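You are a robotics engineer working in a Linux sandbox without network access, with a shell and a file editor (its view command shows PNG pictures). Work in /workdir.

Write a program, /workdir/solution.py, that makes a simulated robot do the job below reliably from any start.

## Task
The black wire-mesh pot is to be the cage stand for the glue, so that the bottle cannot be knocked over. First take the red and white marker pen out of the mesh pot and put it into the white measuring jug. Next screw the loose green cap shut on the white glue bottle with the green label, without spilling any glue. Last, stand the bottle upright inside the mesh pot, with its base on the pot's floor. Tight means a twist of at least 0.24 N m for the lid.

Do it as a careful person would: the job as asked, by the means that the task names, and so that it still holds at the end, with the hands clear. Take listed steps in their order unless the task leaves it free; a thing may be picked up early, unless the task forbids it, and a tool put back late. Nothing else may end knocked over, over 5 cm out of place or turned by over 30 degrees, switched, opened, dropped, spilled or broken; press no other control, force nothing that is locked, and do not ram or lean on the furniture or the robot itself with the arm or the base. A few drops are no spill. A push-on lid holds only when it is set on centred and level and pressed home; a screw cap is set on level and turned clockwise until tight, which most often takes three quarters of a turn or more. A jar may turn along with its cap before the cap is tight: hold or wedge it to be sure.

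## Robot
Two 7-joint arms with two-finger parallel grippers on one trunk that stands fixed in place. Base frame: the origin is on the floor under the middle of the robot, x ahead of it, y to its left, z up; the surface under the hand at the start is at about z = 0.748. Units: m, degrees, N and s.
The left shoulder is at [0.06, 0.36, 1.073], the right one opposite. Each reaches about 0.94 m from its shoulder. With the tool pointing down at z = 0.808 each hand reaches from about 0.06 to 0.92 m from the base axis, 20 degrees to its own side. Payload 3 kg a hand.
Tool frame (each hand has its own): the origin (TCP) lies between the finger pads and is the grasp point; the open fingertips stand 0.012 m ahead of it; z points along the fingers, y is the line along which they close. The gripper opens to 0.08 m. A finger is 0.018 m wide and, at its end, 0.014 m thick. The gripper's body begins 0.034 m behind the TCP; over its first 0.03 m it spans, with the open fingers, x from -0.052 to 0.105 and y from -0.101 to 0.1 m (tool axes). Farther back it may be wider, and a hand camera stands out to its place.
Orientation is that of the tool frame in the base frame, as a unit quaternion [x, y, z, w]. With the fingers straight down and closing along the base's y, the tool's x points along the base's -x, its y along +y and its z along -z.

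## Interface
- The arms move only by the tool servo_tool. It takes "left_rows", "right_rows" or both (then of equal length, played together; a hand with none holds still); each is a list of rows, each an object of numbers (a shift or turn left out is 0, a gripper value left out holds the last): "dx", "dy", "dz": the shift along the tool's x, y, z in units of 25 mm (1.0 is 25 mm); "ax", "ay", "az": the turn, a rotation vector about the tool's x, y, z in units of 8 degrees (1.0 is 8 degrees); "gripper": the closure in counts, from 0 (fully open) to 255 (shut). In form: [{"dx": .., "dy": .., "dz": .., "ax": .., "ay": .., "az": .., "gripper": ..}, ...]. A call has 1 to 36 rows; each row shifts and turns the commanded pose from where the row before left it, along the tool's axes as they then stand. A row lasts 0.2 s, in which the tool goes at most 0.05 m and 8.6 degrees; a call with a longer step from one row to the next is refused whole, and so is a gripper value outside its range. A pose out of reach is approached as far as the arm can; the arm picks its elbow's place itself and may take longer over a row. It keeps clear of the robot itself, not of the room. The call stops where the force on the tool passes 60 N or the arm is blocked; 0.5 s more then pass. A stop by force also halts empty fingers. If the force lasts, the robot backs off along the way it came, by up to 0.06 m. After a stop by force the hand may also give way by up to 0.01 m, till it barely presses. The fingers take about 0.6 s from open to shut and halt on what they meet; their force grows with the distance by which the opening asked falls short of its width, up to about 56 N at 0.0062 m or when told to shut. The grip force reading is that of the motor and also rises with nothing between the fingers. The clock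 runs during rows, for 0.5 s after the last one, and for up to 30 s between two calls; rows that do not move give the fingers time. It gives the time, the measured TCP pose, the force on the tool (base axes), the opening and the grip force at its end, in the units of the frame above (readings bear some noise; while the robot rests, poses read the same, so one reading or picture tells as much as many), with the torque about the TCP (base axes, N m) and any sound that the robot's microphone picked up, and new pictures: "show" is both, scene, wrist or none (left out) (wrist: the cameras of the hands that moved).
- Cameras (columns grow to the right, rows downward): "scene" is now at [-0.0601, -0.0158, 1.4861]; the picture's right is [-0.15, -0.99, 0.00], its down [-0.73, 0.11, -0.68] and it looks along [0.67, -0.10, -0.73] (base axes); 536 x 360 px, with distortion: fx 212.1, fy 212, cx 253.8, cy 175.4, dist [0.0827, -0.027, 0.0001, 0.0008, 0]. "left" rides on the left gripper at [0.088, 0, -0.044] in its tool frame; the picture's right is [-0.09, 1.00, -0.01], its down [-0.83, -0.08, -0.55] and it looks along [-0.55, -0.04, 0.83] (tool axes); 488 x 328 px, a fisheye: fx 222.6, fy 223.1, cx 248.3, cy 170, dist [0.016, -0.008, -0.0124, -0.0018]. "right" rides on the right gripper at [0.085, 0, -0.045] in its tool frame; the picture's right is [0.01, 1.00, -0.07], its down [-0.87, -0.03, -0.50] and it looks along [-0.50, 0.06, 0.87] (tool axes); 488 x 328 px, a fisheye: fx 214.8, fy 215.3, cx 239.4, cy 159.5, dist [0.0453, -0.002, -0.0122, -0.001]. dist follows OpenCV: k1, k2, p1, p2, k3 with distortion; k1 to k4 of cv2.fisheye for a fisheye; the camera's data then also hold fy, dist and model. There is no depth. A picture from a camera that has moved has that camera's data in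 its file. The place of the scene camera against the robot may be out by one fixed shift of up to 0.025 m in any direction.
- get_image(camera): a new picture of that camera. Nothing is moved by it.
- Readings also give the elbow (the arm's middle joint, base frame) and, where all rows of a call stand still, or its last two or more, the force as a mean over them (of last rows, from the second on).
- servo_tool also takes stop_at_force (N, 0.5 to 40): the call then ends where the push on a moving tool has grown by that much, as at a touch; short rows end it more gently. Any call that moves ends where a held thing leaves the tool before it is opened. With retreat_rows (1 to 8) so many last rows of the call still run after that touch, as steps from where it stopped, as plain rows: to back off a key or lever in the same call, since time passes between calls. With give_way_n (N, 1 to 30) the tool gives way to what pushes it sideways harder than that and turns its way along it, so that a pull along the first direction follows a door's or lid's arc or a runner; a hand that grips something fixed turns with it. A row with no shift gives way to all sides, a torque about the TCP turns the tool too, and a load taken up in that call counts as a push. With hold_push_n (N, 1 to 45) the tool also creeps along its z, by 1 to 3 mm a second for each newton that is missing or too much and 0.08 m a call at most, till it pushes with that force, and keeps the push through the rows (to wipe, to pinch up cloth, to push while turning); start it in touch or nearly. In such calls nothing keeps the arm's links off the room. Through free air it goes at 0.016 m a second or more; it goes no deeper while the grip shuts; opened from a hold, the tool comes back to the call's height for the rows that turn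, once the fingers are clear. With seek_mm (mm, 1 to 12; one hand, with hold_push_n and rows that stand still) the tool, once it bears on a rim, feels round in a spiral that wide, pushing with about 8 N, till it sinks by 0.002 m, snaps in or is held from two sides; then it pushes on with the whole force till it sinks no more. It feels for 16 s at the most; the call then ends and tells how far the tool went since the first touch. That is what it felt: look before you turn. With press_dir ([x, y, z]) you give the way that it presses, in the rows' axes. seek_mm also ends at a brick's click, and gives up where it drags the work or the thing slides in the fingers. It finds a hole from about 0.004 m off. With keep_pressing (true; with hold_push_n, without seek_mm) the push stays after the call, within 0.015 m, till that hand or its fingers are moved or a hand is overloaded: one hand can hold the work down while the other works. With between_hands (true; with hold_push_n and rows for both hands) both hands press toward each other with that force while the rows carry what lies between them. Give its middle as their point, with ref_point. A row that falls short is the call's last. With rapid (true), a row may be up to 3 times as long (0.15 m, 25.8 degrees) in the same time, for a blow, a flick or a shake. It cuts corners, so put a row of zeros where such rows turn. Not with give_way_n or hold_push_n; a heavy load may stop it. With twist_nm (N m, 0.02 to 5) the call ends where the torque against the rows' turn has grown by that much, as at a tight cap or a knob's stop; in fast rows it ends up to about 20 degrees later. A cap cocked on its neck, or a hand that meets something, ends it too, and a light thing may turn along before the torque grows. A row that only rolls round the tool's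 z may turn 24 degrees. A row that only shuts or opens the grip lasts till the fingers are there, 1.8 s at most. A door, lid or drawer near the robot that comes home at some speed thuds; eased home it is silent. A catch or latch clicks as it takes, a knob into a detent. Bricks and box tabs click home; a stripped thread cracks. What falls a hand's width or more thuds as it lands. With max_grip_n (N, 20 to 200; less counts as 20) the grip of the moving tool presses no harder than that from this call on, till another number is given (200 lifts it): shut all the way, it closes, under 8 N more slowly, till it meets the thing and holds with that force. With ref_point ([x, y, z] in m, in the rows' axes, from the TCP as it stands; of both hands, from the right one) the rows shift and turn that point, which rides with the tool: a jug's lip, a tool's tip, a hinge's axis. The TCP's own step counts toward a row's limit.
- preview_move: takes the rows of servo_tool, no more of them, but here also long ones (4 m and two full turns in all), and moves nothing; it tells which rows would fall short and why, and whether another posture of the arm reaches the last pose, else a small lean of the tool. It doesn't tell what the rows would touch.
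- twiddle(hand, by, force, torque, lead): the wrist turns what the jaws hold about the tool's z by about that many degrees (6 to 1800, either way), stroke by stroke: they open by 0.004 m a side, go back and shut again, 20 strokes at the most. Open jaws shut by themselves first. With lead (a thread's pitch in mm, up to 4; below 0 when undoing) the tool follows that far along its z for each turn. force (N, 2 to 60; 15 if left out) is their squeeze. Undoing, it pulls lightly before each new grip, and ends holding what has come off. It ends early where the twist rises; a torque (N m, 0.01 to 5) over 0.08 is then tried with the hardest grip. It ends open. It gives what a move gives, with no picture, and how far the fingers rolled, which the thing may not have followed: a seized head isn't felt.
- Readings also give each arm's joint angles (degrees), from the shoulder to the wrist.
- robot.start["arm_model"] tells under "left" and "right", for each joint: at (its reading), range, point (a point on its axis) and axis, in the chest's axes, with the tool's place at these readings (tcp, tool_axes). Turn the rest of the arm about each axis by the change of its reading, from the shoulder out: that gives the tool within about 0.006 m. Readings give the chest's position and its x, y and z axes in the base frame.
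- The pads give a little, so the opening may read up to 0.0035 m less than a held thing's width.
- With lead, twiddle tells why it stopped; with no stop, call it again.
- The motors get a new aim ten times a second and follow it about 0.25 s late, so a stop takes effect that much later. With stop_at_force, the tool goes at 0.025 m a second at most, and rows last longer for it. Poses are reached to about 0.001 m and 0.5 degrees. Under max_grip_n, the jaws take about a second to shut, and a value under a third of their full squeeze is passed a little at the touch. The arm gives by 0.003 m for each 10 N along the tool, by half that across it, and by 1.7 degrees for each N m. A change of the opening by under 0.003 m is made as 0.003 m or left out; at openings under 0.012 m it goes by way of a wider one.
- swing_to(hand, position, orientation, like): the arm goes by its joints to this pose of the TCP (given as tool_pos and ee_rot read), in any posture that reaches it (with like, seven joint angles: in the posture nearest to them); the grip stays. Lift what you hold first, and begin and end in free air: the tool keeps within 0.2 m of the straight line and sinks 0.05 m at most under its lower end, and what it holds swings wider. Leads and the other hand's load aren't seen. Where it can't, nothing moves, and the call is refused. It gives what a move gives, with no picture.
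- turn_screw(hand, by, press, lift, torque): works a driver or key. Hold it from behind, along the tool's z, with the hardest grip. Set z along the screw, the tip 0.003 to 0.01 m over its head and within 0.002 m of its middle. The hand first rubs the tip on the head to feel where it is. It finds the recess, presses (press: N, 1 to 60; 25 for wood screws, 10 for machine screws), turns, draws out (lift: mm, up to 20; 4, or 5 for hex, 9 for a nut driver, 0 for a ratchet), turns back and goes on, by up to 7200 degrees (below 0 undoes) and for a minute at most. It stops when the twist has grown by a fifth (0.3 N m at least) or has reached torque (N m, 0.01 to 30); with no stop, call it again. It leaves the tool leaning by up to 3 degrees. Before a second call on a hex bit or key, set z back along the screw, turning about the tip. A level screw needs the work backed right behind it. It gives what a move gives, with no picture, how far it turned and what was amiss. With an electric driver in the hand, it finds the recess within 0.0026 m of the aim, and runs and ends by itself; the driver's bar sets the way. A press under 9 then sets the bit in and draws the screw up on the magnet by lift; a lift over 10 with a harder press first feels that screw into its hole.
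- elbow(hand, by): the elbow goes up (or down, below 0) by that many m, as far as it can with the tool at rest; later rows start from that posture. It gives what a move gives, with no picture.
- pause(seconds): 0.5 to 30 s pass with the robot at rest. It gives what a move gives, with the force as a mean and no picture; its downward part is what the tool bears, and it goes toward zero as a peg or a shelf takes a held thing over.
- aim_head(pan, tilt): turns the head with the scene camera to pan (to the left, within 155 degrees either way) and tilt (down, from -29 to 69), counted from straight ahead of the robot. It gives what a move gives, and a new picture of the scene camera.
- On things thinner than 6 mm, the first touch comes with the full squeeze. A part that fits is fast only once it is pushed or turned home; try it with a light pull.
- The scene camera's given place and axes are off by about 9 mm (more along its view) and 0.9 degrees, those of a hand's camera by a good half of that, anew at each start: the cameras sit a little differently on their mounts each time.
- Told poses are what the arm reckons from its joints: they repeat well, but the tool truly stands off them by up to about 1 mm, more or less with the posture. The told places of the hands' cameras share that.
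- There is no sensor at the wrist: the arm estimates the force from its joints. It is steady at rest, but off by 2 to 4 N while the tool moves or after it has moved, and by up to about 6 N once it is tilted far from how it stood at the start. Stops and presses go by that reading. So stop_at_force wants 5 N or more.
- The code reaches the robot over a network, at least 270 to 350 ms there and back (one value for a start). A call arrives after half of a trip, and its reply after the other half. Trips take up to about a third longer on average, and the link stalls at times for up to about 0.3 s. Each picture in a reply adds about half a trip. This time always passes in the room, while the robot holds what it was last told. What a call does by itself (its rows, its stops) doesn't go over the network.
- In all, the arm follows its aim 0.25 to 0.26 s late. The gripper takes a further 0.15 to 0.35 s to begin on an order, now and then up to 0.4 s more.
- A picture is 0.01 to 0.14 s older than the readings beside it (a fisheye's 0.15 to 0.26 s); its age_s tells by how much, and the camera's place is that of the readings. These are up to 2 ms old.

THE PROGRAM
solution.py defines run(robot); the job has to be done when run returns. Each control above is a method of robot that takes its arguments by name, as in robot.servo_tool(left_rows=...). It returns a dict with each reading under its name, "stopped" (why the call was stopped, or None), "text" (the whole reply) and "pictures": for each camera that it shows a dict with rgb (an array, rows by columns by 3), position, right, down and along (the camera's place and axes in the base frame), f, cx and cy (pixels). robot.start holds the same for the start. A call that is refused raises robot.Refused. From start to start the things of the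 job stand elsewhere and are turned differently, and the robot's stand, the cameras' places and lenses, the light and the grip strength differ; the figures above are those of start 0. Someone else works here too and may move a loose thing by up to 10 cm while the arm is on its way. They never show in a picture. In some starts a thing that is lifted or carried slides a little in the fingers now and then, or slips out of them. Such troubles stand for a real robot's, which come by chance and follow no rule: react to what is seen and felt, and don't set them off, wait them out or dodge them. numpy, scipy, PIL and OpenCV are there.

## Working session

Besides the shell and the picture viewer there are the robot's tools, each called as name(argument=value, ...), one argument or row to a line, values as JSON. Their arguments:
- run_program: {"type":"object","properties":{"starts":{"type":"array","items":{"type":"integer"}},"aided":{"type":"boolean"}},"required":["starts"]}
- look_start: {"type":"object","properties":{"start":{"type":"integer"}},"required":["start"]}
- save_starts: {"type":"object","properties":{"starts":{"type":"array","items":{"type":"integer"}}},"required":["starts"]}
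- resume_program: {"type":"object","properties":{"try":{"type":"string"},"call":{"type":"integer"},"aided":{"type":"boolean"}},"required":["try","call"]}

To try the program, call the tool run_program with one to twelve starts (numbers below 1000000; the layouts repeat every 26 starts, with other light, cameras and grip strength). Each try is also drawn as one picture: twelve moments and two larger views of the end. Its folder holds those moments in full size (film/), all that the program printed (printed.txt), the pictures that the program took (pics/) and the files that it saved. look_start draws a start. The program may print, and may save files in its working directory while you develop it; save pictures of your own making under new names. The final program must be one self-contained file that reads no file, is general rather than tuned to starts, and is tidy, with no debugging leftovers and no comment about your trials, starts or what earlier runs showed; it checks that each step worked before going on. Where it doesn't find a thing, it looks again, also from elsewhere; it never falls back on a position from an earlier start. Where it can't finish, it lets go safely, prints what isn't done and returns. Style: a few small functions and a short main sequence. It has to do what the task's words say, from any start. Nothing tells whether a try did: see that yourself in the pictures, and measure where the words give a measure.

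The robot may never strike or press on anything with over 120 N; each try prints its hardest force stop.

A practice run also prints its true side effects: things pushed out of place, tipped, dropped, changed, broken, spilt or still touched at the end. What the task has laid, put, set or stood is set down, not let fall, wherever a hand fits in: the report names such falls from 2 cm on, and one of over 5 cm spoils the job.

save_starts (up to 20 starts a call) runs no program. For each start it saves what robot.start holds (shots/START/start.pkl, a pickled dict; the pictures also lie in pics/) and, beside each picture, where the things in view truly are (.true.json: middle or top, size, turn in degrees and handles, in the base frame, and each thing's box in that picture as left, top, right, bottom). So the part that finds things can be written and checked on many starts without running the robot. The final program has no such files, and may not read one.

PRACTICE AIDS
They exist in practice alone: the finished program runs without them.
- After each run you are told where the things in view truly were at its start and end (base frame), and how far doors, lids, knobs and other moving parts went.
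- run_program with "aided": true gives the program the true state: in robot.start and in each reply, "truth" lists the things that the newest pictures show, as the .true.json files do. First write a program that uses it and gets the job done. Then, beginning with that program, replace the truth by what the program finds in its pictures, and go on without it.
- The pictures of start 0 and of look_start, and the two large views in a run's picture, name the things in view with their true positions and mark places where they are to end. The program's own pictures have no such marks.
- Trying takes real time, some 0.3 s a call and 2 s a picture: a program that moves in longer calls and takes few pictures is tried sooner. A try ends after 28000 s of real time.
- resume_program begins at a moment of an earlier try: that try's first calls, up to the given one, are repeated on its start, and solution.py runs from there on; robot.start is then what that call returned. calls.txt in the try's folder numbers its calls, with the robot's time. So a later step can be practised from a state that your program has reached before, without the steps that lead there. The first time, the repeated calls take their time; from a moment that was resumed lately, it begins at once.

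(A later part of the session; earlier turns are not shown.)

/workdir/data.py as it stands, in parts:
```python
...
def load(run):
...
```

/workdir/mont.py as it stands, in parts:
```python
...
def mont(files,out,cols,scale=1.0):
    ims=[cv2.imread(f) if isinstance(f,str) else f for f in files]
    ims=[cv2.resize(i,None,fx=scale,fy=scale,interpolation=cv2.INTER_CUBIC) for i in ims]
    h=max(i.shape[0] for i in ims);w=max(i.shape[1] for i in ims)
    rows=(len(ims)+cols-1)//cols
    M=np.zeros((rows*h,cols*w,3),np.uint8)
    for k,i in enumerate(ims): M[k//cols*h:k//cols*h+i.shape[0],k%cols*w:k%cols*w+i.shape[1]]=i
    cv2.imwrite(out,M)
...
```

```bash
cd /workdir; cat src/view.py; cat src/shape.py; cat data.py; cat t3.py; cat t5.py; cat mont.py; nproc; free -g
```

```text
def sample(image, pixels):
    return cv2.remap(image, pixels.astype(np.float32), None, cv2.INTER_LINEAR)


def grid(middle, reach, step):
    """Level grid of points that reaches this far (along x, along y) from its middle."""
    x, y = np.meshgrid(*(step * np.arange(-int(r / step), int(r / step) + 1) for r in reach), indexing="ij")
    return middle + np.dstack([x, y, 0 * x])


def unit(v):
    return v / (np.linalg.norm(v, axis=-1, keepdims=True) + 1e-12)


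class View:
    """A hand camera's picture. `mount` corrects the camera's told place: a shift and a turn in its own axes."""

    def __init__(self, picture, tool_pos, tool_rot, width, mount):
        self.picture = picture
        self.focus = np.array([picture["f"], picture["fy"]])
        self.middle = np.array([picture["cx"], picture["cy"]])
        self.lens = np.array([*picture["dist"][::-1], 1])
        self.set_mount(mount)
        rgb = picture["rgb"].astype(np.float32)
        rays = self.rays(np.indices(rgb.shape[1::-1]).T)
        eye, way = tool_rot.inv().apply(self.pos - tool_pos), rays @ tool_rot.as_matrix()
        hit = eye + way * (eye[0] / np.maximum(-way[..., :1], 1e-3))
        finger = (hit[..., 2] < 0.024) & (abs(abs(hit[..., 1]) - width / 2 - 0.012) < 0.016 + width / 10)
        clear = ~finger & (hit[..., 2] > -0.024) & (rays @ self.axes[:, 2] > np.cos(1.02))
        self.colour = np.dstack([np.log(rgb + 12), clear]).astype(np.float32)

    def set_mount(self, mount):
        axes = np.column_stack([self.picture[k] for k in ("right", "down", "along")])
        self.pos = self.picture["position"] + axes @ mount[:3]
        self.axes = axes @ Rot.from_rotvec(mount[3:]).as_matrix()

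    def project(self, points):
        q = (points - self.pos) @ self.axes
        side = np.hypot(q[..., 0], q[..., 1]) + 1e-9
        angle = np.minimum(np.arctan2(side, q[..., 2]), 1.3)
        return self.middle + self.focus * q[..., :2] * (angle * np.polyval(self.lens, angle ** 2) / side)[..., None]

    def rays(self, pixels):
        q = (pixels - self.middle) / self.focus
        angles = np.linspace(0, 1.3, 200)
        angle = np.interp(np.linalg.norm(q, axis=-1, keepdims=True), angles * np.polyval(self.lens, angles ** 2), angles)
        return np.concatenate([unit(q) * np.sin(angle), np.cos(angle)], -1) @ self.axes.T


def texture(view, plane):
    """The picture laid on the table's plane, with its contrast evened out, and where that is of use."""
    laid = sample(view.colour, view.project(plane))
    grey = cv2.GaussianBlur(laid[..., :3].mean(2), (0, 0), 0.9)
    grey -= cv2.GaussianBlur(grey, (0, 0), 6)
    grey /= np.sqrt(cv2.GaussianBlur(grey ** 2, (0, 0), 8)) + 0.02
    steep = unit(view.pos - plane)[..., 2] > 0.6
    usable = cv2.erode(((laid[..., 3] > 0.99) & steep).astype(np.uint8), np.ones((21, 21)))
    return np.clip(128 + 50 * grey, 0, 255).astype(np.uint8), usable


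def tie_points(views, height):
    """(view, view, pixels, pixels) for the spots on the table that two of the views share."""
    plane = grid(np.array([0.85, -0.05, height]), (0.36, 0.7), 0.0015).astype(np.float32)
    laid = [(view, *texture(view, plane)) for view in views]
    for (one, a, usable_a), (other, b, usable_b) in combinations(laid, 2):
        here = cv2.goodFeaturesToTrack(a, 150, 0.05, 10, mask=usable_a & usable_b, blockSize=9)
        if here is None:
            continue
        there, _, misfit = cv2.calcOpticalFlowPyrLK(a, b, here, None, winSize=(19, 19), maxLevel=2)
        back = cv2.calcOpticalFlowPyrLK(b, a, there, None, winSize=(19, 19), maxLevel=2)[0]
        good = (np.linalg.norm(back - here, axis=2) < 0.4) & (misfit < 16)
        if good.any():
            yield one, other, one.project(sample(plane, here)[good]), other.project(sample(plane, there)[good])


def calibrate(left_views, right_views, height):
    """The two cameras' mounts and the table's height that make the views agree."""
    ties = list(tie_points(left_views + right_views, height))

    def misfit(x):
        for views, mount in ((left_views, x[:6]), (right_views, x[6:12])):
            for view in views:
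                view.set_mount(mount)
        gaps = []
        for one, other, here, there in ties:
            a, b = one.rays(here), other.rays(there)
            a, b = a / a[:, 2:], b / b[:, 2:]
            gap = one.pos + a * (x[12] - one.pos[2]) - other.pos - b * (x[12] - other.pos[2])
            way = unit(a - b)
            gaps += [np.cross(gap, way)[:, 2], (gap * way).sum(1)]
        return np.concatenate([np.concatenate(gaps) / 0.0006, x[:12] / np.tile(np.repeat([0.004, 0.006], 3), 2)])

    x = np.r_[np.zeros(12), height]
    for scale in (5, 1):
        x = least_squares(misfit, x, loss="cauchy", f_scale=scale, x_scale=0.003, max_nfev=30).x
    return x[:6], x[6:12], x[12], sum(len(t[2]) for t in ties), np.median(abs(misfit(x)))


# A thing is known by its edges: where they lie round its axis, and what the inner side looks like against the outer.
WHITE, DARK, GREEN, RED = np.array([[-0.3, 0, 1], [-0.5, -0.25, 0], [-1, 1, 0], [1, -1, 0]])
OUT, IN, ABOVE, BELOW = (1, 0), (-1, 0), (0, 1), (0, -1)
SIDES, NEAR, FAR, ROUND = (-90, 90), range(-60, 61, 30), range(90, 271, 30), range(0, 360, 30)


class Shape:
    """Edges are (height, radius, where the outer side is, degrees round from the camera, inner colour)."""

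    def __init__(self, length, radius, edges):
        self.length, self.radius = length, radius
        table = np.array([[h, r, *way, *flat(a)[:2], *colour] for h, r, way, angles, colour in edges for a in angles], np.float32)
        self.h, self.r, self.dr, self.dh, self.cos, self.sin = table[:, :6].T
        self.colour = table[:, 6:]

    def match(self, views, feet, axes, gap):
        """How well (-1 to 1) the views show the edges, for each of these poses."""
        total, seen = np.zeros(len(feet)), np.full(len(feet), 0.1)
        feet, axes = feet.astype(np.float32), np.broadcast_to(axes, feet.shape).astype(np.float32)
        for view in views:
            sight = view.pos - feet - axes * self.length / 2
            distance = np.linalg.norm(sight, axis=1)
            near = np.flatnonzero((np.hypot(sight[:, 0], sight[:, 1]) < 0.42) & (sight @ view.axes[:, 2] < -0.5 * distance))
            for k in np.array_split(near, len(near) // 2000 + 1) if len(near) else []:
                across = unit(np.cross(axes[k], sight[k]))
                frame = np.stack([np.cross(across, axes[k]), across, axes[k]], 1)
                edge = feet[k, None] + np.c_[self.r * self.cos, self.r * self.sin, self.h] @ frame
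                step = np.c_[self.dr * self.cos, self.dr * self.sin, self.dh] @ frame
                step *= np.maximum(gap, 0.004 * distance[k])[:, None, None]
                inner, outer = (sample(view.colour, view.project(edge + s * step)) for s in (-1, 1))
                weight = inner[..., 3] * outer[..., 3] * (0.35 / distance[k, None]) ** 2
                total[k] += (weight * np.tanh(((inner - outer)[..., :3] * self.colour).sum(2) / 0.15)).mean(1)
                seen[k] += weight.mean(1)
        return total / seen

    def settle(self, views, foot, axis, free):
        """The best pose near this one; `free` weighs the search's shift in z and the axis's turn."""
        random = np.random.default_rng(0)
        middle = foot + axis * self.length / 2
        for spread in (0.003, 0.002, 0.0013, 0.0008, 0.0005, 0.0003):
            middles = middle + random.normal(0, spread, (150, 3)) * [1, 1, free[0]]
            axes = unit(axis + random.normal(0, 2 * spread / self.length, (150, 3)) * [free[1], free[1], 0])
            scores = self.match(views, middles - axes * self.length / 2, axes, spread)
            best = np.argsort(-scores)[:8]
            middle, axis = middles[best].mean(0), unit(axes[best].mean(0))
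        foot = middle - axis * self.length / 2
        return Pose(self.match(views, foot[None], axis, 0.0015)[0], foot, axis, self)

    def find(self, views, feet, axes=UP, free=(0, 0), tries=4):
        """The best pose, from a search that begins at the most promising of these."""
        feet = feet.reshape(-1, 3)
        axes = np.broadcast_to(axes, feet.shape)
        scores = self.match(views, feet, axes, 0.003)
        found = []
        for _ in range(tries):
            k = np.argmax(scores)
            found.append(self.settle(views, feet[k], axes[k], free))
            scores[np.linalg.norm(feet - feet[k], axis=1) < 0.015] = -1
        self.dbg=found
        return max(found, key=lambda pose: pose.score)


Pose = namedtuple("Pose", "score foot axis shape")

PEN = Shape(0.135, 0.009, [
    *[(h, 0.009, OUT, SIDES, RED) for h in (0.01, 0.022, 0.035)],
    *[(h, 0.0087, OUT, SIDES, WHITE) for h in (0.055, 0.07, 0.085, 0.1, 0.11, 0.12)],
    (0.044, 0.009, ABOVE, (-40, 0, 40), RED), (0.127, 0.0085, BELOW, NEAR, RED), (0.1345, 0.0083, OUT, FAR, RED)])
POT = Shape(0.098, 0.04, [
    (0.096, 0.0402, OUT, ROUND, DARK), (0.096, 0.0362, IN, ROUND, DARK), (0.003, 0.04, OUT, ROUND, DARK)])
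JUG = Shape(0.145, 0.06, [
    *[(h, 0.0475 + 0.08 * h, OUT, SIDES, WHITE) for h in (0.03, 0.07, 0.11)],
    (0.145, 0.0595, OUT, range(60, 301, 15), WHITE), (0.001, 0.0475, OUT, NEAR, WHITE)])
BODY = [*[(h, 0.024, OUT, SIDES, WHITE) for h in (0.008, 0.078, 0.086, 0.094)], (0.003, 0.0235, OUT, NEAR, WHITE),
        (0.1205, 0.014, OUT, range(-90, 91, 30), GREEN)]
BOTTLE = Shape(0.138, 0.024, BODY + [
    (0.122, 0.0112, IN, NEAR, GREEN), (0.138, 0.0098, OUT, ROUND, DARK), (0.133, 0.0112, OUT, SIDES, WHITE)])
SHUT_BOTTLE = Shape(0.142, 0.024, BODY + [(0.142, 0.014, OUT, range(90, 271, 20), GREEN), (0.133, 0.014, OUT, SIDES, GREEN)])
CAP = Shape(0.016, 0.014, [
    (0.016, 0.014, OUT, range(90, 271, 20), GREEN), (0.008, 0.014, OUT, SIDES, GREEN), (0, 0.014, OUT, range(-80, 81, 20), GREEN)])
import pickle,glob,cv2,numpy as np,sys
from mont import mont
np.set_printoptions(precision=4,suppress=True,linewidth=170)
NAMES={'pen':'marker pen','jug':'measuring jug','pot':'pen pot','cap':'lid','bottle':'glue bottle'}
def load(run):
    L=pickle.load(open(f'{run}/log.pkl','rb'));T={}
    for e in L:
        e['pic']['rgb']=cv2.imdecode(e['pic'].pop('png'),1)
        T=dict(T)
        for t in e['truth'] or []: T[t['name']]=t
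        e['T']=T
    for a,b in zip(L[-2::-1],L[:0:-1]): a['T']={**b['T'],**a['T']}
    return L
def foot(e,name,z):
    t=e['T'][NAMES[name]];p=np.array(t.get('centre') or t['top'])
    if name=='jug': p[:2]-=0.014*np.array([np.cos(np.radians(t['yaw'])),np.sin(np.radians(t['yaw']))])
    p[2]=z;return p
def table(L): return L[0]['T']['glue bottle']['foot_top_z'][0]
exec(open('src/arm.py').read()+open('src/view.py').read()+open('src/shape.py').read())
def mk(e,M=None):
    s=e['state'];c=e['cam']
    v=View(e['pic'],np.array(s[c+'_tool_pos']),Rot.from_quat(s[c+'_ee_rot']),s[c+'_gripper_width'],np.zeros(6) if M is None else M[c]);v.e=e;return v
def surv(L,M=None): return {c:[mk(e,M) for e in L if e['cam']==c and e['tag'][:5] in('start','surve')] for c in('left','right')}
from data import *
import time
for run in sys.argv[1:]:
    L=load(run);S=surv(L);t=time.time()
    a,b,z,n,m=calibrate(S['left'],S['right'],0.75)
    print(run,(a*1000).round(1),(b*1000).round(1),round((z-table(L))*1000,1),n,round(m,2),round(time.time()-t,1))
    pickle.dump(dict(left=a,right=b,z=z),open('cal/'+run.split('/')[1],'wb'))
from data import *
import time
for run in sys.argv[1:]:
    L=load(run);M=pickle.load(open('cal/'+run.split('/')[1],'rb'));S=surv(L,M);V=S['left']+S['right'];z=M['z'];e=S['left'][-1].e
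    out=run[5:];t=time.time()
    for n,sh,dz,st in(('jug',JUG,0,.006),('pot',POT,0,.005),('bottle',BOTTLE,0,.005),('cap',CAP,0,.005),('pen',PEN,0.004,.005)):
        p=sh.find(V,grid(np.array([0.75,-0.1,z+dz]),(0.3,0.7),st),free=(1,0))
        other=max([q.score for q in sh.dbg if span(q.foot-p.foot)>0.01]+[0])
        out+=f" | {n} {p.score:.2f}/{other:.2f} "+' '.join(f'{x:.1f}' for x in (p.foot-foot(e,n,table(L)+dz))*1000)
    print(out,round(time.time()-t))
import sys,cv2,numpy as np
def mont(files,out,cols,scale=1.0):
    ims=[cv2.imread(f) if isinstance(f,str) else f for f in files]
    ims=[cv2.resize(i,None,fx=scale,fy=scale,interpolation=cv2.INTER_CUBIC) for i in ims]
    h=max(i.shape[0] for i in ims);w=max(i.shape[1] for i in ims)
    rows=(len(ims)+cols-1)//cols
    M=np.zeros((rows*h,cols*w,3),np.uint8)
    for k,i in enumerate(ims): M[k//cols*h:k//cols*h+i.shape[0],k%cols*w:k%cols*w+i.shape[1]]=i
    cv2.imwrite(out,M)
if __name__=='__main__':
    mont(sys.argv[4:],sys.argv[1],int(sys.argv[2]),float(sys.argv[3]))
2
               total        used        free      shared  buff/cache   available
Mem:               3           0           3           0           0           3
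Swap:              0           0           0
```

```bash
cd /workdir; cat t4.py; cat t6.py; ls runs; ls cal; cat > t7.py <<'E'
from data import *
L=load(sys.argv[1])
for i,e in enumerate(L): print(i,e['n'],e['tag'],e['cam'],end=' | ')
ims=[e['pic']['rgb'][...,::-1] for e in L if e['tag'][:5] in('start','surve')]
mont(ims[:13],'v/a.png',4,0.9)
E
python t7.py runs/012_start2
```

```text
from data import *
run='runs/012_start10';L=load(run);M=pickle.load(open('cal/012_start10','rb'));z=table(L)
print([(i,e['cam'][0],e['tag'].replace('attempt/','')[:-5],round(e['state'][e['cam']+'_tool_pos'][2]-z,2)) for i,e in enumerate(L) if e['cam']!='scene' and i>12])
C={'bottle':[(0.002,0.024),(0.02,0.024),(0.07,0.024),(0.092,0.024),(0.119,0.015),(0.138,0.0115)],'cap':[(0,0.014),(0.016,0.014)],'pen':[(0.004,0.009),(0.045,0.009),(0.13,0.009),(0.139,0.009)],'pot':[(0.002,0.04),(0.096,0.04),(0.096,0.036)],'jug':[(0,0.048),(0.007,0.045),(0.145,0.06)]}
def ov(i,names,k=3):
    e=L[i];v=mk(e,M);im=cv2.resize(e['pic']['rgb'][...,::-1],None,fx=k,fy=k,interpolation=cv2.INTER_CUBIC);A=[]
    for n in names:
        f=foot(e,n,z)
        for h,r in C[n]:
            P=(v.project(np.array([f+h*UP+r*flat(a) for a in range(0,360,12)]))+0.5)*k-0.5;A+=list(P)
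            for p in P: cv2.circle(im,tuple(np.round(p).astype(int).tolist()),1,(255,0,255),-1)
    A=np.array(A);lo=np.maximum(A.min(0)-40,0).astype(int);hi=(A.max(0)+40).astype(int)
    im=im[lo[1]:hi[1],lo[0]:hi[0]];s=600/max(im.shape[:2])
    return cv2.resize(im,None,fx=s,fy=s,interpolation=cv2.INTER_CUBIC)
ic=[i for i,e in enumerate(L) if e['tag']=='attempt/cap/hover/look'];ir=[i for i,e in enumerate(L) if e['tag']=='attempt/cap/look' and e['cam']=='right']
mont([ov(14,['pen','pot']),ov(ic[1],['cap'],6),ov(ic[3],['bottle']),ov(ir[2],['bottle']),ov(26,['jug']),ov(3,['jug'])],'v/a.png',3)
from data import *
import json
D={}
def probe(sh,v,f,n,gap=0.002):
    sight=v.pos-f-UP*sh.length/2
    if span(sight)>0.42: return
    across=unit(np.cross(UP,sight));fr=np.stack([np.cross(across,UP),across,UP])
    edge=f+np.c_[sh.r*sh.cos,sh.r*sh.sin,sh.h]@fr;step=np.c_[sh.dr*sh.cos,sh.dr*sh.sin,sh.dh]@fr*gap
    med=np.median(v.colour[...,:3].mean(2)[v.colour[...,3]>0])
    i,o=(sample(v.colour,v.project(edge+s*step)[None])[0] for s in(-1,1))
    for a,b,c in zip(i,o,sh.colour):
        if a[3]*b[3]>0.99:
            k=[nm for nm,x in zip('WDGR',(WHITE,DARK,GREEN,RED)) if np.allclose(x,c)][0]
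            F=lambda a:[a[:3].mean()-med,a[0]-a[1],a[1]-a[2]]
            D.setdefault((n,k,np.linalg.norm(sight)<0.25),[]).append(F(a)+F(b)+[np.linalg.norm((a-b)[:3])])
for run in sys.argv[1:]:
    L=load(run);M=pickle.load(open('cal/'+run.split('/')[1],'rb'));z=M['z']
    for e in L:
        if e['cam']=='scene' or not(e['tag'][:5] in('start','surve') or 'hover' in e['tag']):continue
        v=mk(e,M)
        for n,sh,dz in(('jug',JUG,0),('pot',POT,0),('bottle',BOTTLE,0),('cap',CAP,0),('pen',PEN,0.004)):
            t=e['T'][NAMES[n]]
            if n in('pen','cap','bottle') and (abs(t['foot_top_z'][1]-z-dz-sh.length)>0.002):continue
            if n=='bottle' and e['T']['lid']['centre'][2]>z+0.1: continue
            if n=='pen' and span(foot(e,n,0)-foot(e,'pot',0))>0.05: continue
            probe(sh,v,foot(e,n,z+dz),n)
for k in sorted(D):
    P=np.percentile(D[k],[10,50,90],axis=0).T
    print(k,len(D[k]),' | '.join(' '.join(f'{x:.2f}' for x in p) for p in P))
003_start0
004_start7
005_start7
006_start7
007_start7
008_start7
009_start7
010_start0
010_start1
010_start19
011_start0
011_start1
012_start10
012_start2
012_start26
012_start3
012_start4
012_start5
012_start6
012_start8
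011_start0
011_start1
012_start10
012_start2
012_start26
012_start3
012_start4
012_start5
012_start6
012_start8
0 0 start scene | 1 0 start right | 2 0 start left | 3 3 survey/look right | 4 5 survey/look right | 5 8 survey/look right | 6 11 survey/look right | 7 13 survey/look right | 8 16 survey/look left | 9 18 survey/look left | 10 20 survey/look left | 11 23 survey/look left | 12 26 survey/look left | 13 31 attempt/carry/hover/look right | 14 33 attempt/carry/hover/look right | 15 35 attempt/carry/look right | 16 38 attempt/carry/look right | 17 41 attempt/carry/hover/look right | 18 43 attempt/carry/look right | 19 47 attempt/carry/look right | 20 49 attempt/carry/look right | 21 54 attempt/cap/carry/hover/look right | 22 56 attempt/cap/carry/hover/look right | 23 58 attempt/cap/carry/look right | 24 61 attempt/cap/carry/look right | 25 63 attempt/cap/carry/look right | 26 67 attempt/cap/carry/look right | 27 69 attempt/cap/carry/look right | 28 73 attempt/cap/hover/look left | 29 75 attempt/cap/hover/look left | 30 79 attempt/cap/look left | 31 81 attempt/cap/look left | 32 85 attempt/cap/look left | 33 88 attempt/cap/look right | 34 90 attempt/cap/look right | 35 92 attempt/cap/look right | 36 95 attempt/cap/look right | 37 97 attempt/cap/hover/look left | 38 99 attempt/cap/hover/look left | 39 101 attempt/cap/look left | 40 103 attempt/cap/look left | 41 132 attempt/cap/look left | 42 134 attempt/cap/look left | 43 139 attempt/cap/look right | 44 145 attempt/carry/hover/look left | 45 147 attempt/carry/hover/look left | 46 149 attempt/carry/look left | 47 152 attempt/carry/look left | 48 154 attempt/carry/hover/look left | 49 156 attempt/carry/look left | 50 160 attempt/carry/look left | 51 162 attempt/carry/look left | 
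```

View /workdir/v/a.png

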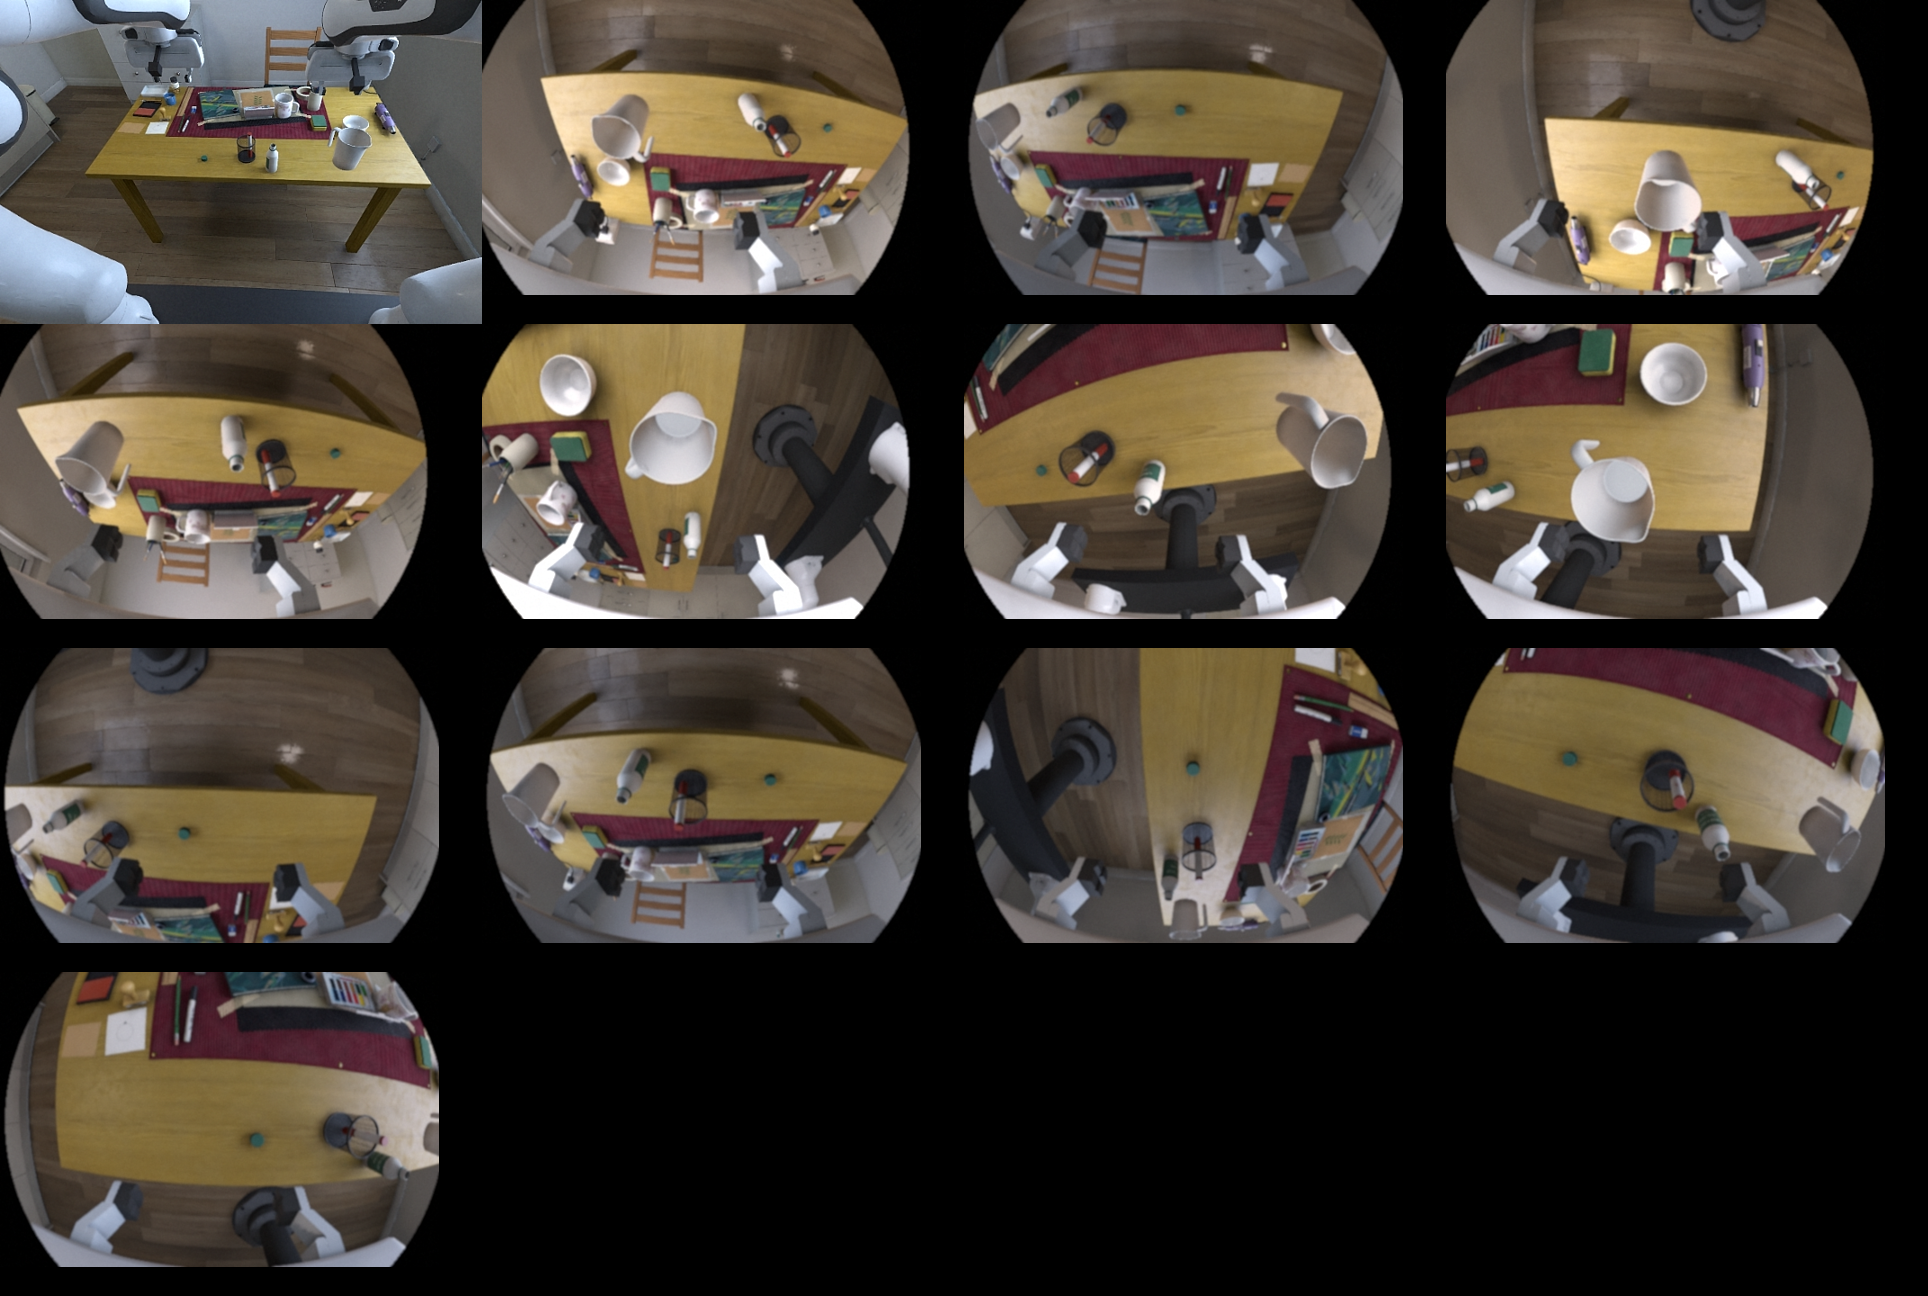

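run_program(
  starts=[9,11,12,13,14,15,16,17,18,20,21,22],
  aided=true,
)

```text
start 9: the program ran to its end; ended at 321 s after 159 calls; force stops 0; side effects: none; picture: runs/013_start9/film.png
truly, at the start (base frame, m): marker pen middle [0.64, -0.16, 0.82], turned 53.0 degrees; measuring jug middle [0.656, -0.463, 0.821], turned -141.0 degrees; glue bottle middle [0.747, -0.019, 0.818], turned 98.0 degrees; pen pot top [0.648, -0.175, 0.753], turned -54.0 degrees; lid middle [0.679, 0.189, 0.757], turned -113.0 degrees; pen pot middle [0.648, -0.175, 0.798], turned -54.0 degrees
truly, at the end (base frame, m): marker pen middle [0.666, -0.453, 0.82], turned 32.0 degrees; measuring jug middle [0.656, -0.463, 0.821], turned -141.0 degrees; glue bottle middle [0.648, -0.173, 0.822], turned 88.0 degrees; pen pot top [0.648, -0.175, 0.753], turned -54.0 degrees; lid middle [0.648, -0.173, 0.886], turned -72.0 degrees; pen pot middle [0.648, -0.175, 0.798], turned -54.0 degrees
truly, parts that move: paint box lid turns from 0 (shut) to 122 (open) degrees: 122 at the start, 122 to 122 on the way, 122 at the end; heat tool switch slides from 0 (shut) to 14 (open) mm: 0 at the start, 0 to 0 on the way, 0 at the end
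carry pen right 0
touch True 0.001
hold [-0.02  0.    0.  ] -8
carry bottle right 0
touch True 0.0004
first touch [ 1.000e-04 -4.000e-04  1.429e-01]
turned 270.58709126742565 [ 0.0015 -0.0007 -0.0032]
twist 3 [0.55 0.59]
carry bottle right 0
touch True 0.0041

start 11: the program ran to its end; ended at 288 s after 144 calls; force stops 0; side effects: none; picture: runs/013_start11/film.png
truly, at the start (base frame, m): marker pen middle [0.8, -0.157, 0.828], turned 59.0 degrees; measuring jug middle [0.73, -0.388, 0.829], turned -107.0 degrees; glue bottle middle [0.654, -0.028, 0.825], turned 70.0 degrees; pen pot top [0.81, -0.171, 0.76], turned -48.0 degrees
truly, at the end (base frame, m): marker pen middle [0.734, -0.373, 0.828], turned 19.0 degrees; measuring jug middle [0.73, -0.388, 0.829], turned -107.0 degrees; glue bottle middle [0.808, -0.17, 0.829], turned 53.0 degrees; pen pot top [0.81, -0.171, 0.76], turned -48.0 degrees; lid middle [0.808, -0.17, 0.894], turned -68.0 degrees
truly, parts that move: paint box lid turns from 0 (shut) to 122 (open) degrees: 122 at the start, 122 to 122 on the way, 122 at the end; heat tool switch slides from 0 (shut) to 14 (open) mm: 0 at the start, 0 to 0 on the way, 0 at the end; art book cover turns from 0 (shut) to 180 (open) degrees: -0 at the start, -0 to -0 on the way, -0 at the end
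carry pen right 2
touch True -0.0003
hold [0. 0. 0.] -6
first touch [ 0.0004 -0.0006  0.1538]
seek [-1.000e-04  1.600e-03  1.446e-01]
turned 271.1651210723446 [-0.0003 -0.0002 -0.0026]
twist 3 [0.74 0.56]
carry bottle right 2
touch True 0.0044

start 12: the program ran to its end; ended at 322 s after 170 calls; force stops 0; side effects: none; picture: runs/013_start12/film.png
truly, at the start (base frame, m): marker pen middle [0.743, -0.058, 0.823], turned 50.0 degrees; measuring jug middle [0.801, -0.345, 0.824], turned 161.0 degrees; glue bottle middle [0.797, 0.091, 0.821], turned -4.0 degrees; pen pot top [0.75, -0.073, 0.756], turned -56.0 degrees; lid middle [0.709, 0.301, 0.76], turned -109.0 degrees
truly, at the end (base frame, m): marker pen middle [0.814, -0.349, 0.823], turned 33.0 degrees; measuring jug middle [0.801, -0.345, 0.824], turned 161.0 degrees; glue bottle middle [0.75, -0.074, 0.825], turned -17.0 degrees; pen pot top [0.75, -0.073, 0.756], turned -56.0 degrees; lid middle [0.75, -0.074, 0.889], turned -61.0 degrees
truly, parts that move: paint box lid turns from 0 (shut) to 122 (open) degrees: 122 at the start, 122 to 122 on the way, 122 at the end; heat tool switch slides from 0 (shut) to 14 (open) mm: 0 at the start, 0 to 0 on the way, 0 at the end
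carry pen right 0
TROUBLE 33 the right hand stopped in row 7 (right hand): the held thing left the tool; the commanded pose is now the measured one None [ 0.7426 -0.0579  0.2593]
[([0.709, 0.301, 0.76], 0), ([0.797, 0.091, 0.821], 0), ([0.742, -0.056, 0.823], 90)]
carry pen right 0
touch True 0.0001
hold [-0.06  0.    0.  ] -1
carry bottle left 2
touch True -0.0002
first touch [ 0.0003 -0.0005  0.1441]
turned 271.4735432388086 [ 0.0007  0.0002 -0.0032]
twist 3 [0.6  0.47]
carry bottle left 12
touch True 0.0041

start 13: the program ran to its end; ended at 356 s after 194 calls; force stops 0; side effects: glue bottle was dropped, not set down; glue bottle/cap was dropped, not set down; picture: runs/013_start13/film.png
truly, at the start (base frame, m): marker pen middle [0.605, -0.244, 0.83], turned -127.0 degrees; measuring jug middle [0.627, -0.462, 0.831], turned 126.0 degrees; glue bottle middle [0.728, -0.13, 0.827], turned -146.0 degrees; pen pot top [0.596, -0.229, 0.762], turned 127.0 degrees; pen pot middle [0.596, -0.229, 0.807], turned 127.0 degrees; lid middle [0.703, 0.227, 0.766], turned -82.0 degrees
truly, at the end (base frame, m): marker pen middle [0.554, -0.213, 0.83], turned -10.0 degrees; measuring jug middle [0.694, -0.406, 0.831], turned 123.0 degrees; glue bottle middle [0.594, -0.229, 0.869], turned -111.0 degrees; lid middle [0.604, -0.231, 0.933], turned -3.0 degrees; pen pot middle [0.58, -0.224, 0.807], turned 129.0 degrees; sponge middle [0.917, -0.327, 0.776]; rinsing bowl middle [0.847, -0.474, 0.788], turned -132.0 degrees
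truly, parts that move: heat tool switch slides from 0 (shut) to 14 (open) mm: 0 at the start, 0 to 0 on the way, 0 at the end; paint box lid turns from 0 (shut) to 122 (open) degrees: 122 at the start, 122 to 122 on the way, 122 at the end; art book cover turns from 0 (shut) to 180 (open) degrees: -0 at the start, -0 to -0 on the way, -0 at the end
carry pen right 0
TROUBLE 32 the right hand stopped in row 5 (right hand): the held thing left the tool; the commanded pose is now the measured one None [ 0.6045 -0.2445  0.2232]
[([0.703, 0.227, 0.766], 0), ([0.728, -0.13, 0.827], 0), ([0.593, -0.225, 0.824], 117)]
carry pen right 0
touch False -0.0097
hold [-0.02  0.06  0.  ] -11
carry bottle right 0
touch True 0.0
first touch [-0.0003 -0.0003  0.1439]
turned 271.70555463704284 [ 0.0005 -0.0002 -0.0029]
twist 2 [0.56 0.46]
carry bottle right 0
TROUBLE 163 the right hand stopped in row 10 (right hand): the force on the tool changed by as much as was asked; the commanded pose now lies on the row's line, as far along as the tool got None [ 0.597  -0.2306  0.2223]
[([0.6, -0.229, 0.896], 0), ([0.6, -0.229, 0.831], 0), ([0.567, -0.216, 0.83], 90)]
carry bottle right 0
TROUBLE 180 the right hand stopped in row 11 (right hand): the force on the tool changed by as much as was asked; the commanded pose now lies on the row's line, as far along as the tool got None [ 0.5912 -0.2278  0.217 ]
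[([0.604, -0.231, 0.933], 9), ([0.593, -0.229, 0.869], 9), ([0.554, -0.213, 0.83], 90)]
carry bottle right 0
TROUBLE 190 the right hand stopped in row 9 (right hand): the force on the tool changed by as much as was asked; the commanded pose now lies on the row's line, as far along as the tool got None [ 0.5932 -0.2284  0.1508]
[([0.604, -0.231, 0.933], 9), ([0.594, -0.229, 0.869], 9), ([0.554, -0.213, 0.83], 90)]

start 14: the program ran to its end; ended at 277 s after 140 calls; force stops 0; side effects: none; picture: runs/013_start14/film.png
truly, at the start (base frame, m): marker pen middle [0.758, -0.041, 0.815], turned 90.0 degrees; measuring jug middle [0.728, -0.389, 0.816], turned -88.0 degrees; glue bottle middle [0.631, 0.154, 0.813], turned 149.0 degrees; pen pot top [0.773, -0.048, 0.748], turned -16.0 degrees
truly, at the end (base frame, m): marker pen middle [0.726, -0.374, 0.815], turned 42.0 degrees; measuring jug middle [0.728, -0.389, 0.816], turned -88.0 degrees; glue bottle middle [0.774, -0.048, 0.817], turned 123.0 degrees; pen pot top [0.773, -0.048, 0.748], turned -16.0 degrees
truly, parts that move: paint box lid turns from 0 (shut) to 122 (open) degrees: 122 at the start, 122 to 122 on the way, 122 at the end; heat tool switch slides from 0 (shut) to 14 (open) mm: 0 at the start, 0 to 0 on the way, 0 at the end
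carry pen right 2
touch True -0.0002
hold [0. 0. 0.] 7
first touch [-0.0003 -0.0011  0.1438]
turned 275.89033884115935 [ 0.0002  0.0003 -0.0034]
twist 4 [0.6  0.74]
carry bottle right 2
touch True 0.0042

start 15: the program ran to its end; ended at 331 s after 175 calls; force stops 0; side effects: none; picture: runs/013_start15/film.png
truly, at the start (base frame, m): marker pen middle [0.755, 0.087, 0.822], turned 117.0 degrees; measuring jug middle [0.711, -0.083, 0.823], turned 158.0 degrees; glue bottle middle [0.735, 0.295, 0.819], turned 169.0 degrees; pen pot top [0.772, 0.088, 0.754], turned 10.0 degrees; lid middle [0.634, 0.308, 0.758], turned -142.0 degrees; pen pot middle [0.772, 0.088, 0.799], turned 10.0 degrees
truly, at the end (base frame, m): marker pen middle [0.724, -0.09, 0.822], turned 120.0 degrees; measuring jug middle [0.711, -0.083, 0.823], turned 158.0 degrees; glue bottle middle [0.774, 0.088, 0.823], turned 152.0 degrees; pen pot top [0.772, 0.088, 0.754], turned 10.0 degrees
truly, parts that move: paint box lid turns from 0 (shut) to 122 (open) degrees: 122 at the start, 122 to 122 on the way, 122 at the end; heat tool switch slides from 0 (shut) to 14 (open) mm: 0 at the start, 0 to 0 on the way, 0 at the end; art book cover turns from 0 (shut) to 180 (open) degrees: -0 at the start, -0 to -0 on the way, -0 at the end
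carry pen left 10
touch True -0.0002
hold [-0.06 -0.1   0.  ] 14
carry bottle left 0
touch True 0.0062
TROUBLE 80 the left hand stopped in row 4 (left hand): the held thing left the tool; the commanded pose is now the measured one thud [0.6287 0.3472 0.2006]
[([0.615, 0.342, 0.758], 0), ([0.675, 0.195, 0.819], 0), ([0.724, -0.09, 0.822], 90)]
hold [0. 0. 0.] 14
first touch [-2.000e-04 -1.000e-04  1.448e-01]
turned 272.60274735275743 [ 0.0005 -0.0004 -0.0031]
twist 4 [0.54 0.55]
carry bottle left 0
touch True 0.0046

start 16: the program ran to its end; ended at 284 s after 143 calls; force stops 0; side effects: none; picture: runs/013_start16/film.png
truly, at the start (base frame, m): marker pen middle [0.762, -0.291, 0.821], turned -166.0 degrees; measuring jug middle [0.612, -0.418, 0.822], turned 60.0 degrees; glue bottle middle [0.644, 0.067, 0.819], turned -88.0 degrees; pen pot top [0.765, -0.274, 0.754], turned 88.0 degrees; lid middle [0.651, 0.272, 0.758], turned -85.0 degrees; pen pot middle [0.765, -0.274, 0.799], turned 88.0 degrees
truly, at the end (base frame, m): marker pen middle [0.603, -0.43, 0.822], turned -140.0 degrees; measuring jug middle [0.612, -0.418, 0.822], turned 60.0 degrees; glue bottle middle [0.765, -0.275, 0.823], turned -118.0 degrees; pen pot top [0.765, -0.274, 0.754], turned 88.0 degrees; lid middle [0.765, -0.275, 0.887], turned -53.0 degrees; pen pot middle [0.765, -0.274, 0.799], turned 88.0 degrees; rinsing bowl middle [0.825, -0.429, 0.782], turned -145.0 degrees
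truly, parts that move: heat tool switch slides from 0 (shut) to 14 (open) mm: 0 at the start, 0 to 0 on the way, 0 at the end; paint box lid turns from 0 (shut) to 122 (open) degrees: 122 at the start, 122 to 122 on the way, 122 at the end
carry pen right 0
touch True 0.0002
hold [0. 0. 0.] 1
first touch [ 0.0006 -0.0006  0.1534]
seek [0.0027 0.0006 0.144 ]
turned 269.36519139680604 [ 0.0004 -0.0002 -0.0031]
twist 2 [0.73 0.69]
carry bottle right 0
touch True 0.0038

start 17: the program ran to its end; ended at 154 s after 82 calls; force stops 0; side effects: none; picture: runs/013_start17/film.png
truly, at the start (base frame, m): marker pen middle [0.72, -0.174, 0.824], turned 80.0 degrees; measuring jug middle [0.664, -0.649, 0.825], turned -161.0 degrees; glue bottle middle [0.761, -0.053, 0.821], turned 64.0 degrees; pen pot top [0.734, -0.183, 0.756], turned -26.0 degrees; lid middle [0.696, 0.198, 0.76], turned -80.0 degrees
truly, at the end (base frame, m): marker pen middle [0.677, -0.644, 0.824], turned -111.0 degrees; measuring jug middle [0.664, -0.649, 0.825], turned -161.0 degrees; glue bottle middle [0.741, -0.013, 0.821], turned 70.0 degrees; pen pot top [0.734, -0.183, 0.756], turned -26.0 degrees; lid middle [0.77, 0.156, 0.76], turned -168.0 degrees; felt pen middle [0.956, 0.324, 0.76], turned -97.0 degrees; pencil middle [0.978, 0.352, 0.757], turned -2.0 degrees; felt pen cap middle [1.006, 0.317, 0.76], turned -97.0 degrees; paint box lid middle [0.96, -0.065, 0.813], turned to 122.0 degrees (shut 0.0, open 122.0); small dipper cup middle [1.047, 0.062, 0.779], turned -95.0 degrees; bauble card middle [0.914, 0.467, 0.753], turned -91.0 degrees; dark blue paint cake middle [1.013, -0.01, 0.769], turned -87.0 degrees; bright blue paint cake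 middle [1.014, -0.031, 0.769], turned -87.0 degrees; pen pot middle [0.734, -0.183, 0.801], turned -26.0 degrees
truly, parts that move: paint box lid turns from 0 (shut) to 122 (open) degrees: 122 at the start, 122 to 122 on the way, 122 at the end; heat tool switch slides from 0 (shut) to 14 (open) mm: 0 at the start, 0 to 0 on the way, 0 at the end
carry pen right 0
touch True 0.0008
hold [-0.02  0.04  0.  ] -8
carry bottle right 0
touch True 0.0028
TROUBLE 78 the left hand stopped in row 4 (left hand): the held thing left the tool; the commanded pose is now the measured one thud [0.7636 0.2045 0.1995]
[([0.77, 0.156, 0.76], 180), ([0.741, -0.013, 0.821], 0), ([0.677, -0.644, 0.824], 90)]
GIVE UP

start 18: the program ran to its end; ended at 282 s after 142 calls; force stops 0; side effects: none; picture: runs/013_start18/film.png
truly, at the start (base frame, m): marker pen middle [0.664, -0.274, 0.815], turned -7.0 degrees; measuring jug middle [0.632, -0.536, 0.816], turned -4.0 degrees; glue bottle middle [0.659, 0.069, 0.812], turned -169.0 degrees; pen pot top [0.655, -0.288, 0.747], turned -114.0 degrees; pen pot middle [0.655, -0.288, 0.792], turned -114.0 degrees
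truly, at the end (base frame, m): marker pen middle [0.617, -0.533, 0.815], turned 6.0 degrees; measuring jug middle [0.632, -0.536, 0.816], turned -4.0 degrees; glue bottle middle [0.656, -0.286, 0.816], turned 161.0 degrees; pen pot top [0.655, -0.288, 0.747], turned -114.0 degrees; lid middle [0.656, -0.286, 0.881], turned -78.0 degrees; pen pot middle [0.655, -0.288, 0.792], turned -114.0 degrees; sponge middle [0.809, -0.334, 0.761]
truly, parts that move: heat tool switch slides from 0 (shut) to 14 (open) mm: 0 at the start, 0 to 0 on the way, 0 at the end; paint box lid turns from 0 (shut) to 122 (open) degrees: 122 at the start, 122 to 122 on the way, 122 at the end
carry pen right 0
touch True 0.0005
hold [0. 0. 0.] 1
first touch [ 1.000e-04 -2.000e-04  1.443e-01]
turned 271.90697402524563 [ 0.0002 -0.0003 -0.0036]
twist 3 [0.67 0.45]
carry bottle right 0
touch True 0.0039

start 20: the program ran to its end; ended at 313 s after 159 calls; force stops 0; side effects: none; picture: runs/013_start20/film.png
truly, at the start (base frame, m): marker pen middle [0.716, -0.122, 0.813], turned 93.0 degrees; measuring jug middle [0.69, -0.268, 0.814], turned -7.0 degrees; glue bottle middle [0.804, 0.003, 0.81], turned -61.0 degrees; pen pot top [0.731, -0.128, 0.745], turned -14.0 degrees
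truly, at the end (base frame, m): marker pen middle [0.677, -0.267, 0.813], turned 77.0 degrees; measuring jug middle [0.69, -0.268, 0.814], turned -7.0 degrees; glue bottle middle [0.732, -0.128, 0.814], turned -71.0 degrees; pen pot top [0.731, -0.128, 0.745], turned -14.0 degrees; lid middle [0.732, -0.128, 0.879], turned -18.0 degrees
truly, parts that move: paint box lid turns from 0 (shut) to 122 (open) degrees: 122 at the start, 122 to 122 on the way, 122 at the end; heat tool switch slides from 0 (shut) to 14 (open) mm: 0 at the start, 0 to 0 on the way, 0 at the end; art book cover turns from 0 (shut) to 180 (open) degrees: -0 at the start, -0 to -0 on the way, -0 at the end
carry pen right 0
touch True -0.0004
hold [-0.04  0.04  0.  ] -5
carry bottle left 14
touch True 0.0006
first touch [ 0.     -0.0003  0.1542]
seek [-0.0005 -0.0019  0.1447]
turned 270.5682333191011 [-0.0004 -0.0004 -0.0038]
twist 2 [0.68 0.66]
carry bottle right 10
touch True 0.004

start 21: the program ran to its end; ended at 292 s after 142 calls; force stops 0; side effects: none; picture: runs/013_start21/film.png
truly, at the start (base frame, m): marker pen middle [0.686, -0.109, 0.816], turned -105.0 degrees; measuring jug middle [0.705, -0.334, 0.817], turned -138.0 degrees; glue bottle middle [0.723, 0.105, 0.814], turned -6.0 degrees; pen pot top [0.673, -0.098, 0.749], turned 148.0 degrees; pen pot middle [0.673, -0.098, 0.794], turned 148.0 degrees; lid middle [0.738, 0.267, 0.753], turned -82.0 degrees
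truly, at the end (base frame, m): marker pen middle [0.714, -0.324, 0.817], turned -80.0 degrees; measuring jug middle [0.705, -0.334, 0.817], turned -138.0 degrees; glue bottle middle [0.675, -0.097, 0.818], turned -23.0 degrees; pen pot top [0.673, -0.098, 0.749], turned 148.0 degrees; lid middle [0.675, -0.097, 0.882], turned -38.0 degrees; pen pot middle [0.673, -0.098, 0.794], turned 148.0 degrees
truly, parts that move: paint box lid turns from 0 (shut) to 122 (open) degrees: 122 at the start, 122 to 122 on the way, 122 at the end; heat tool switch slides from 0 (shut) to 14 (open) mm: 0 at the start, 0 to 0 on the way, 0 at the end; art book cover turns from 0 (shut) to 180 (open) degrees: -0 at the start, -0 to -0 on the way, -0 at the end
carry pen right 0
touch True -0.0003
hold [0. 0. 0.] 0
first touch [ 0.0004 -0.0004  0.1435]
turned 270.7756484236476 [ 0.     -0.0004 -0.0031]
twist 2 [0.47 0.57]
carry bottle left 0
touch True 0.0044

start 22: the program ran to its end; ended at 329 s after 158 calls; force stops 0; side effects: none; picture: runs/013_start22/film.png
truly, at the start (base frame, m): marker pen middle [0.644, -0.363, 0.818], turned 143.0 degrees; measuring jug middle [0.641, -0.493, 0.819], turned -11.0 degrees; glue bottle middle [0.613, -0.201, 0.815], turned 173.0 degrees; pen pot top [0.659, -0.355, 0.75], turned 36.0 degrees
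truly, at the end (base frame, m): marker pen middle [0.627, -0.492, 0.818], turned 114.0 degrees; measuring jug middle [0.641, -0.493, 0.819], turned -11.0 degrees; glue bottle middle [0.66, -0.354, 0.819], turned 159.0 degrees; pen pot top [0.659, -0.355, 0.75], turned 36.0 degrees; lid middle [0.66, -0.354, 0.884], turned -93.0 degrees; pen pot middle [0.659, -0.355, 0.795], turned 36.0 degrees
truly, parts that move: paint box lid turns from 0 (shut) to 122 (open) degrees: 122 at the start, 122 to 122 on the way, 122 at the end
carry pen right 0
touch True -0.0005
hold [0.   0.02 0.  ] -17
carry bottle right 0
touch True 0.0003
first touch [ 0.0002 -0.001   0.1535]
seek [-0.0005  0.0026  0.1443]
turned 271.9976924278961 [ 0.0003 -0.0008 -0.003 ]
twist 2 [0.83 0.72]
carry bottle right 0
touch True 0.0046
```

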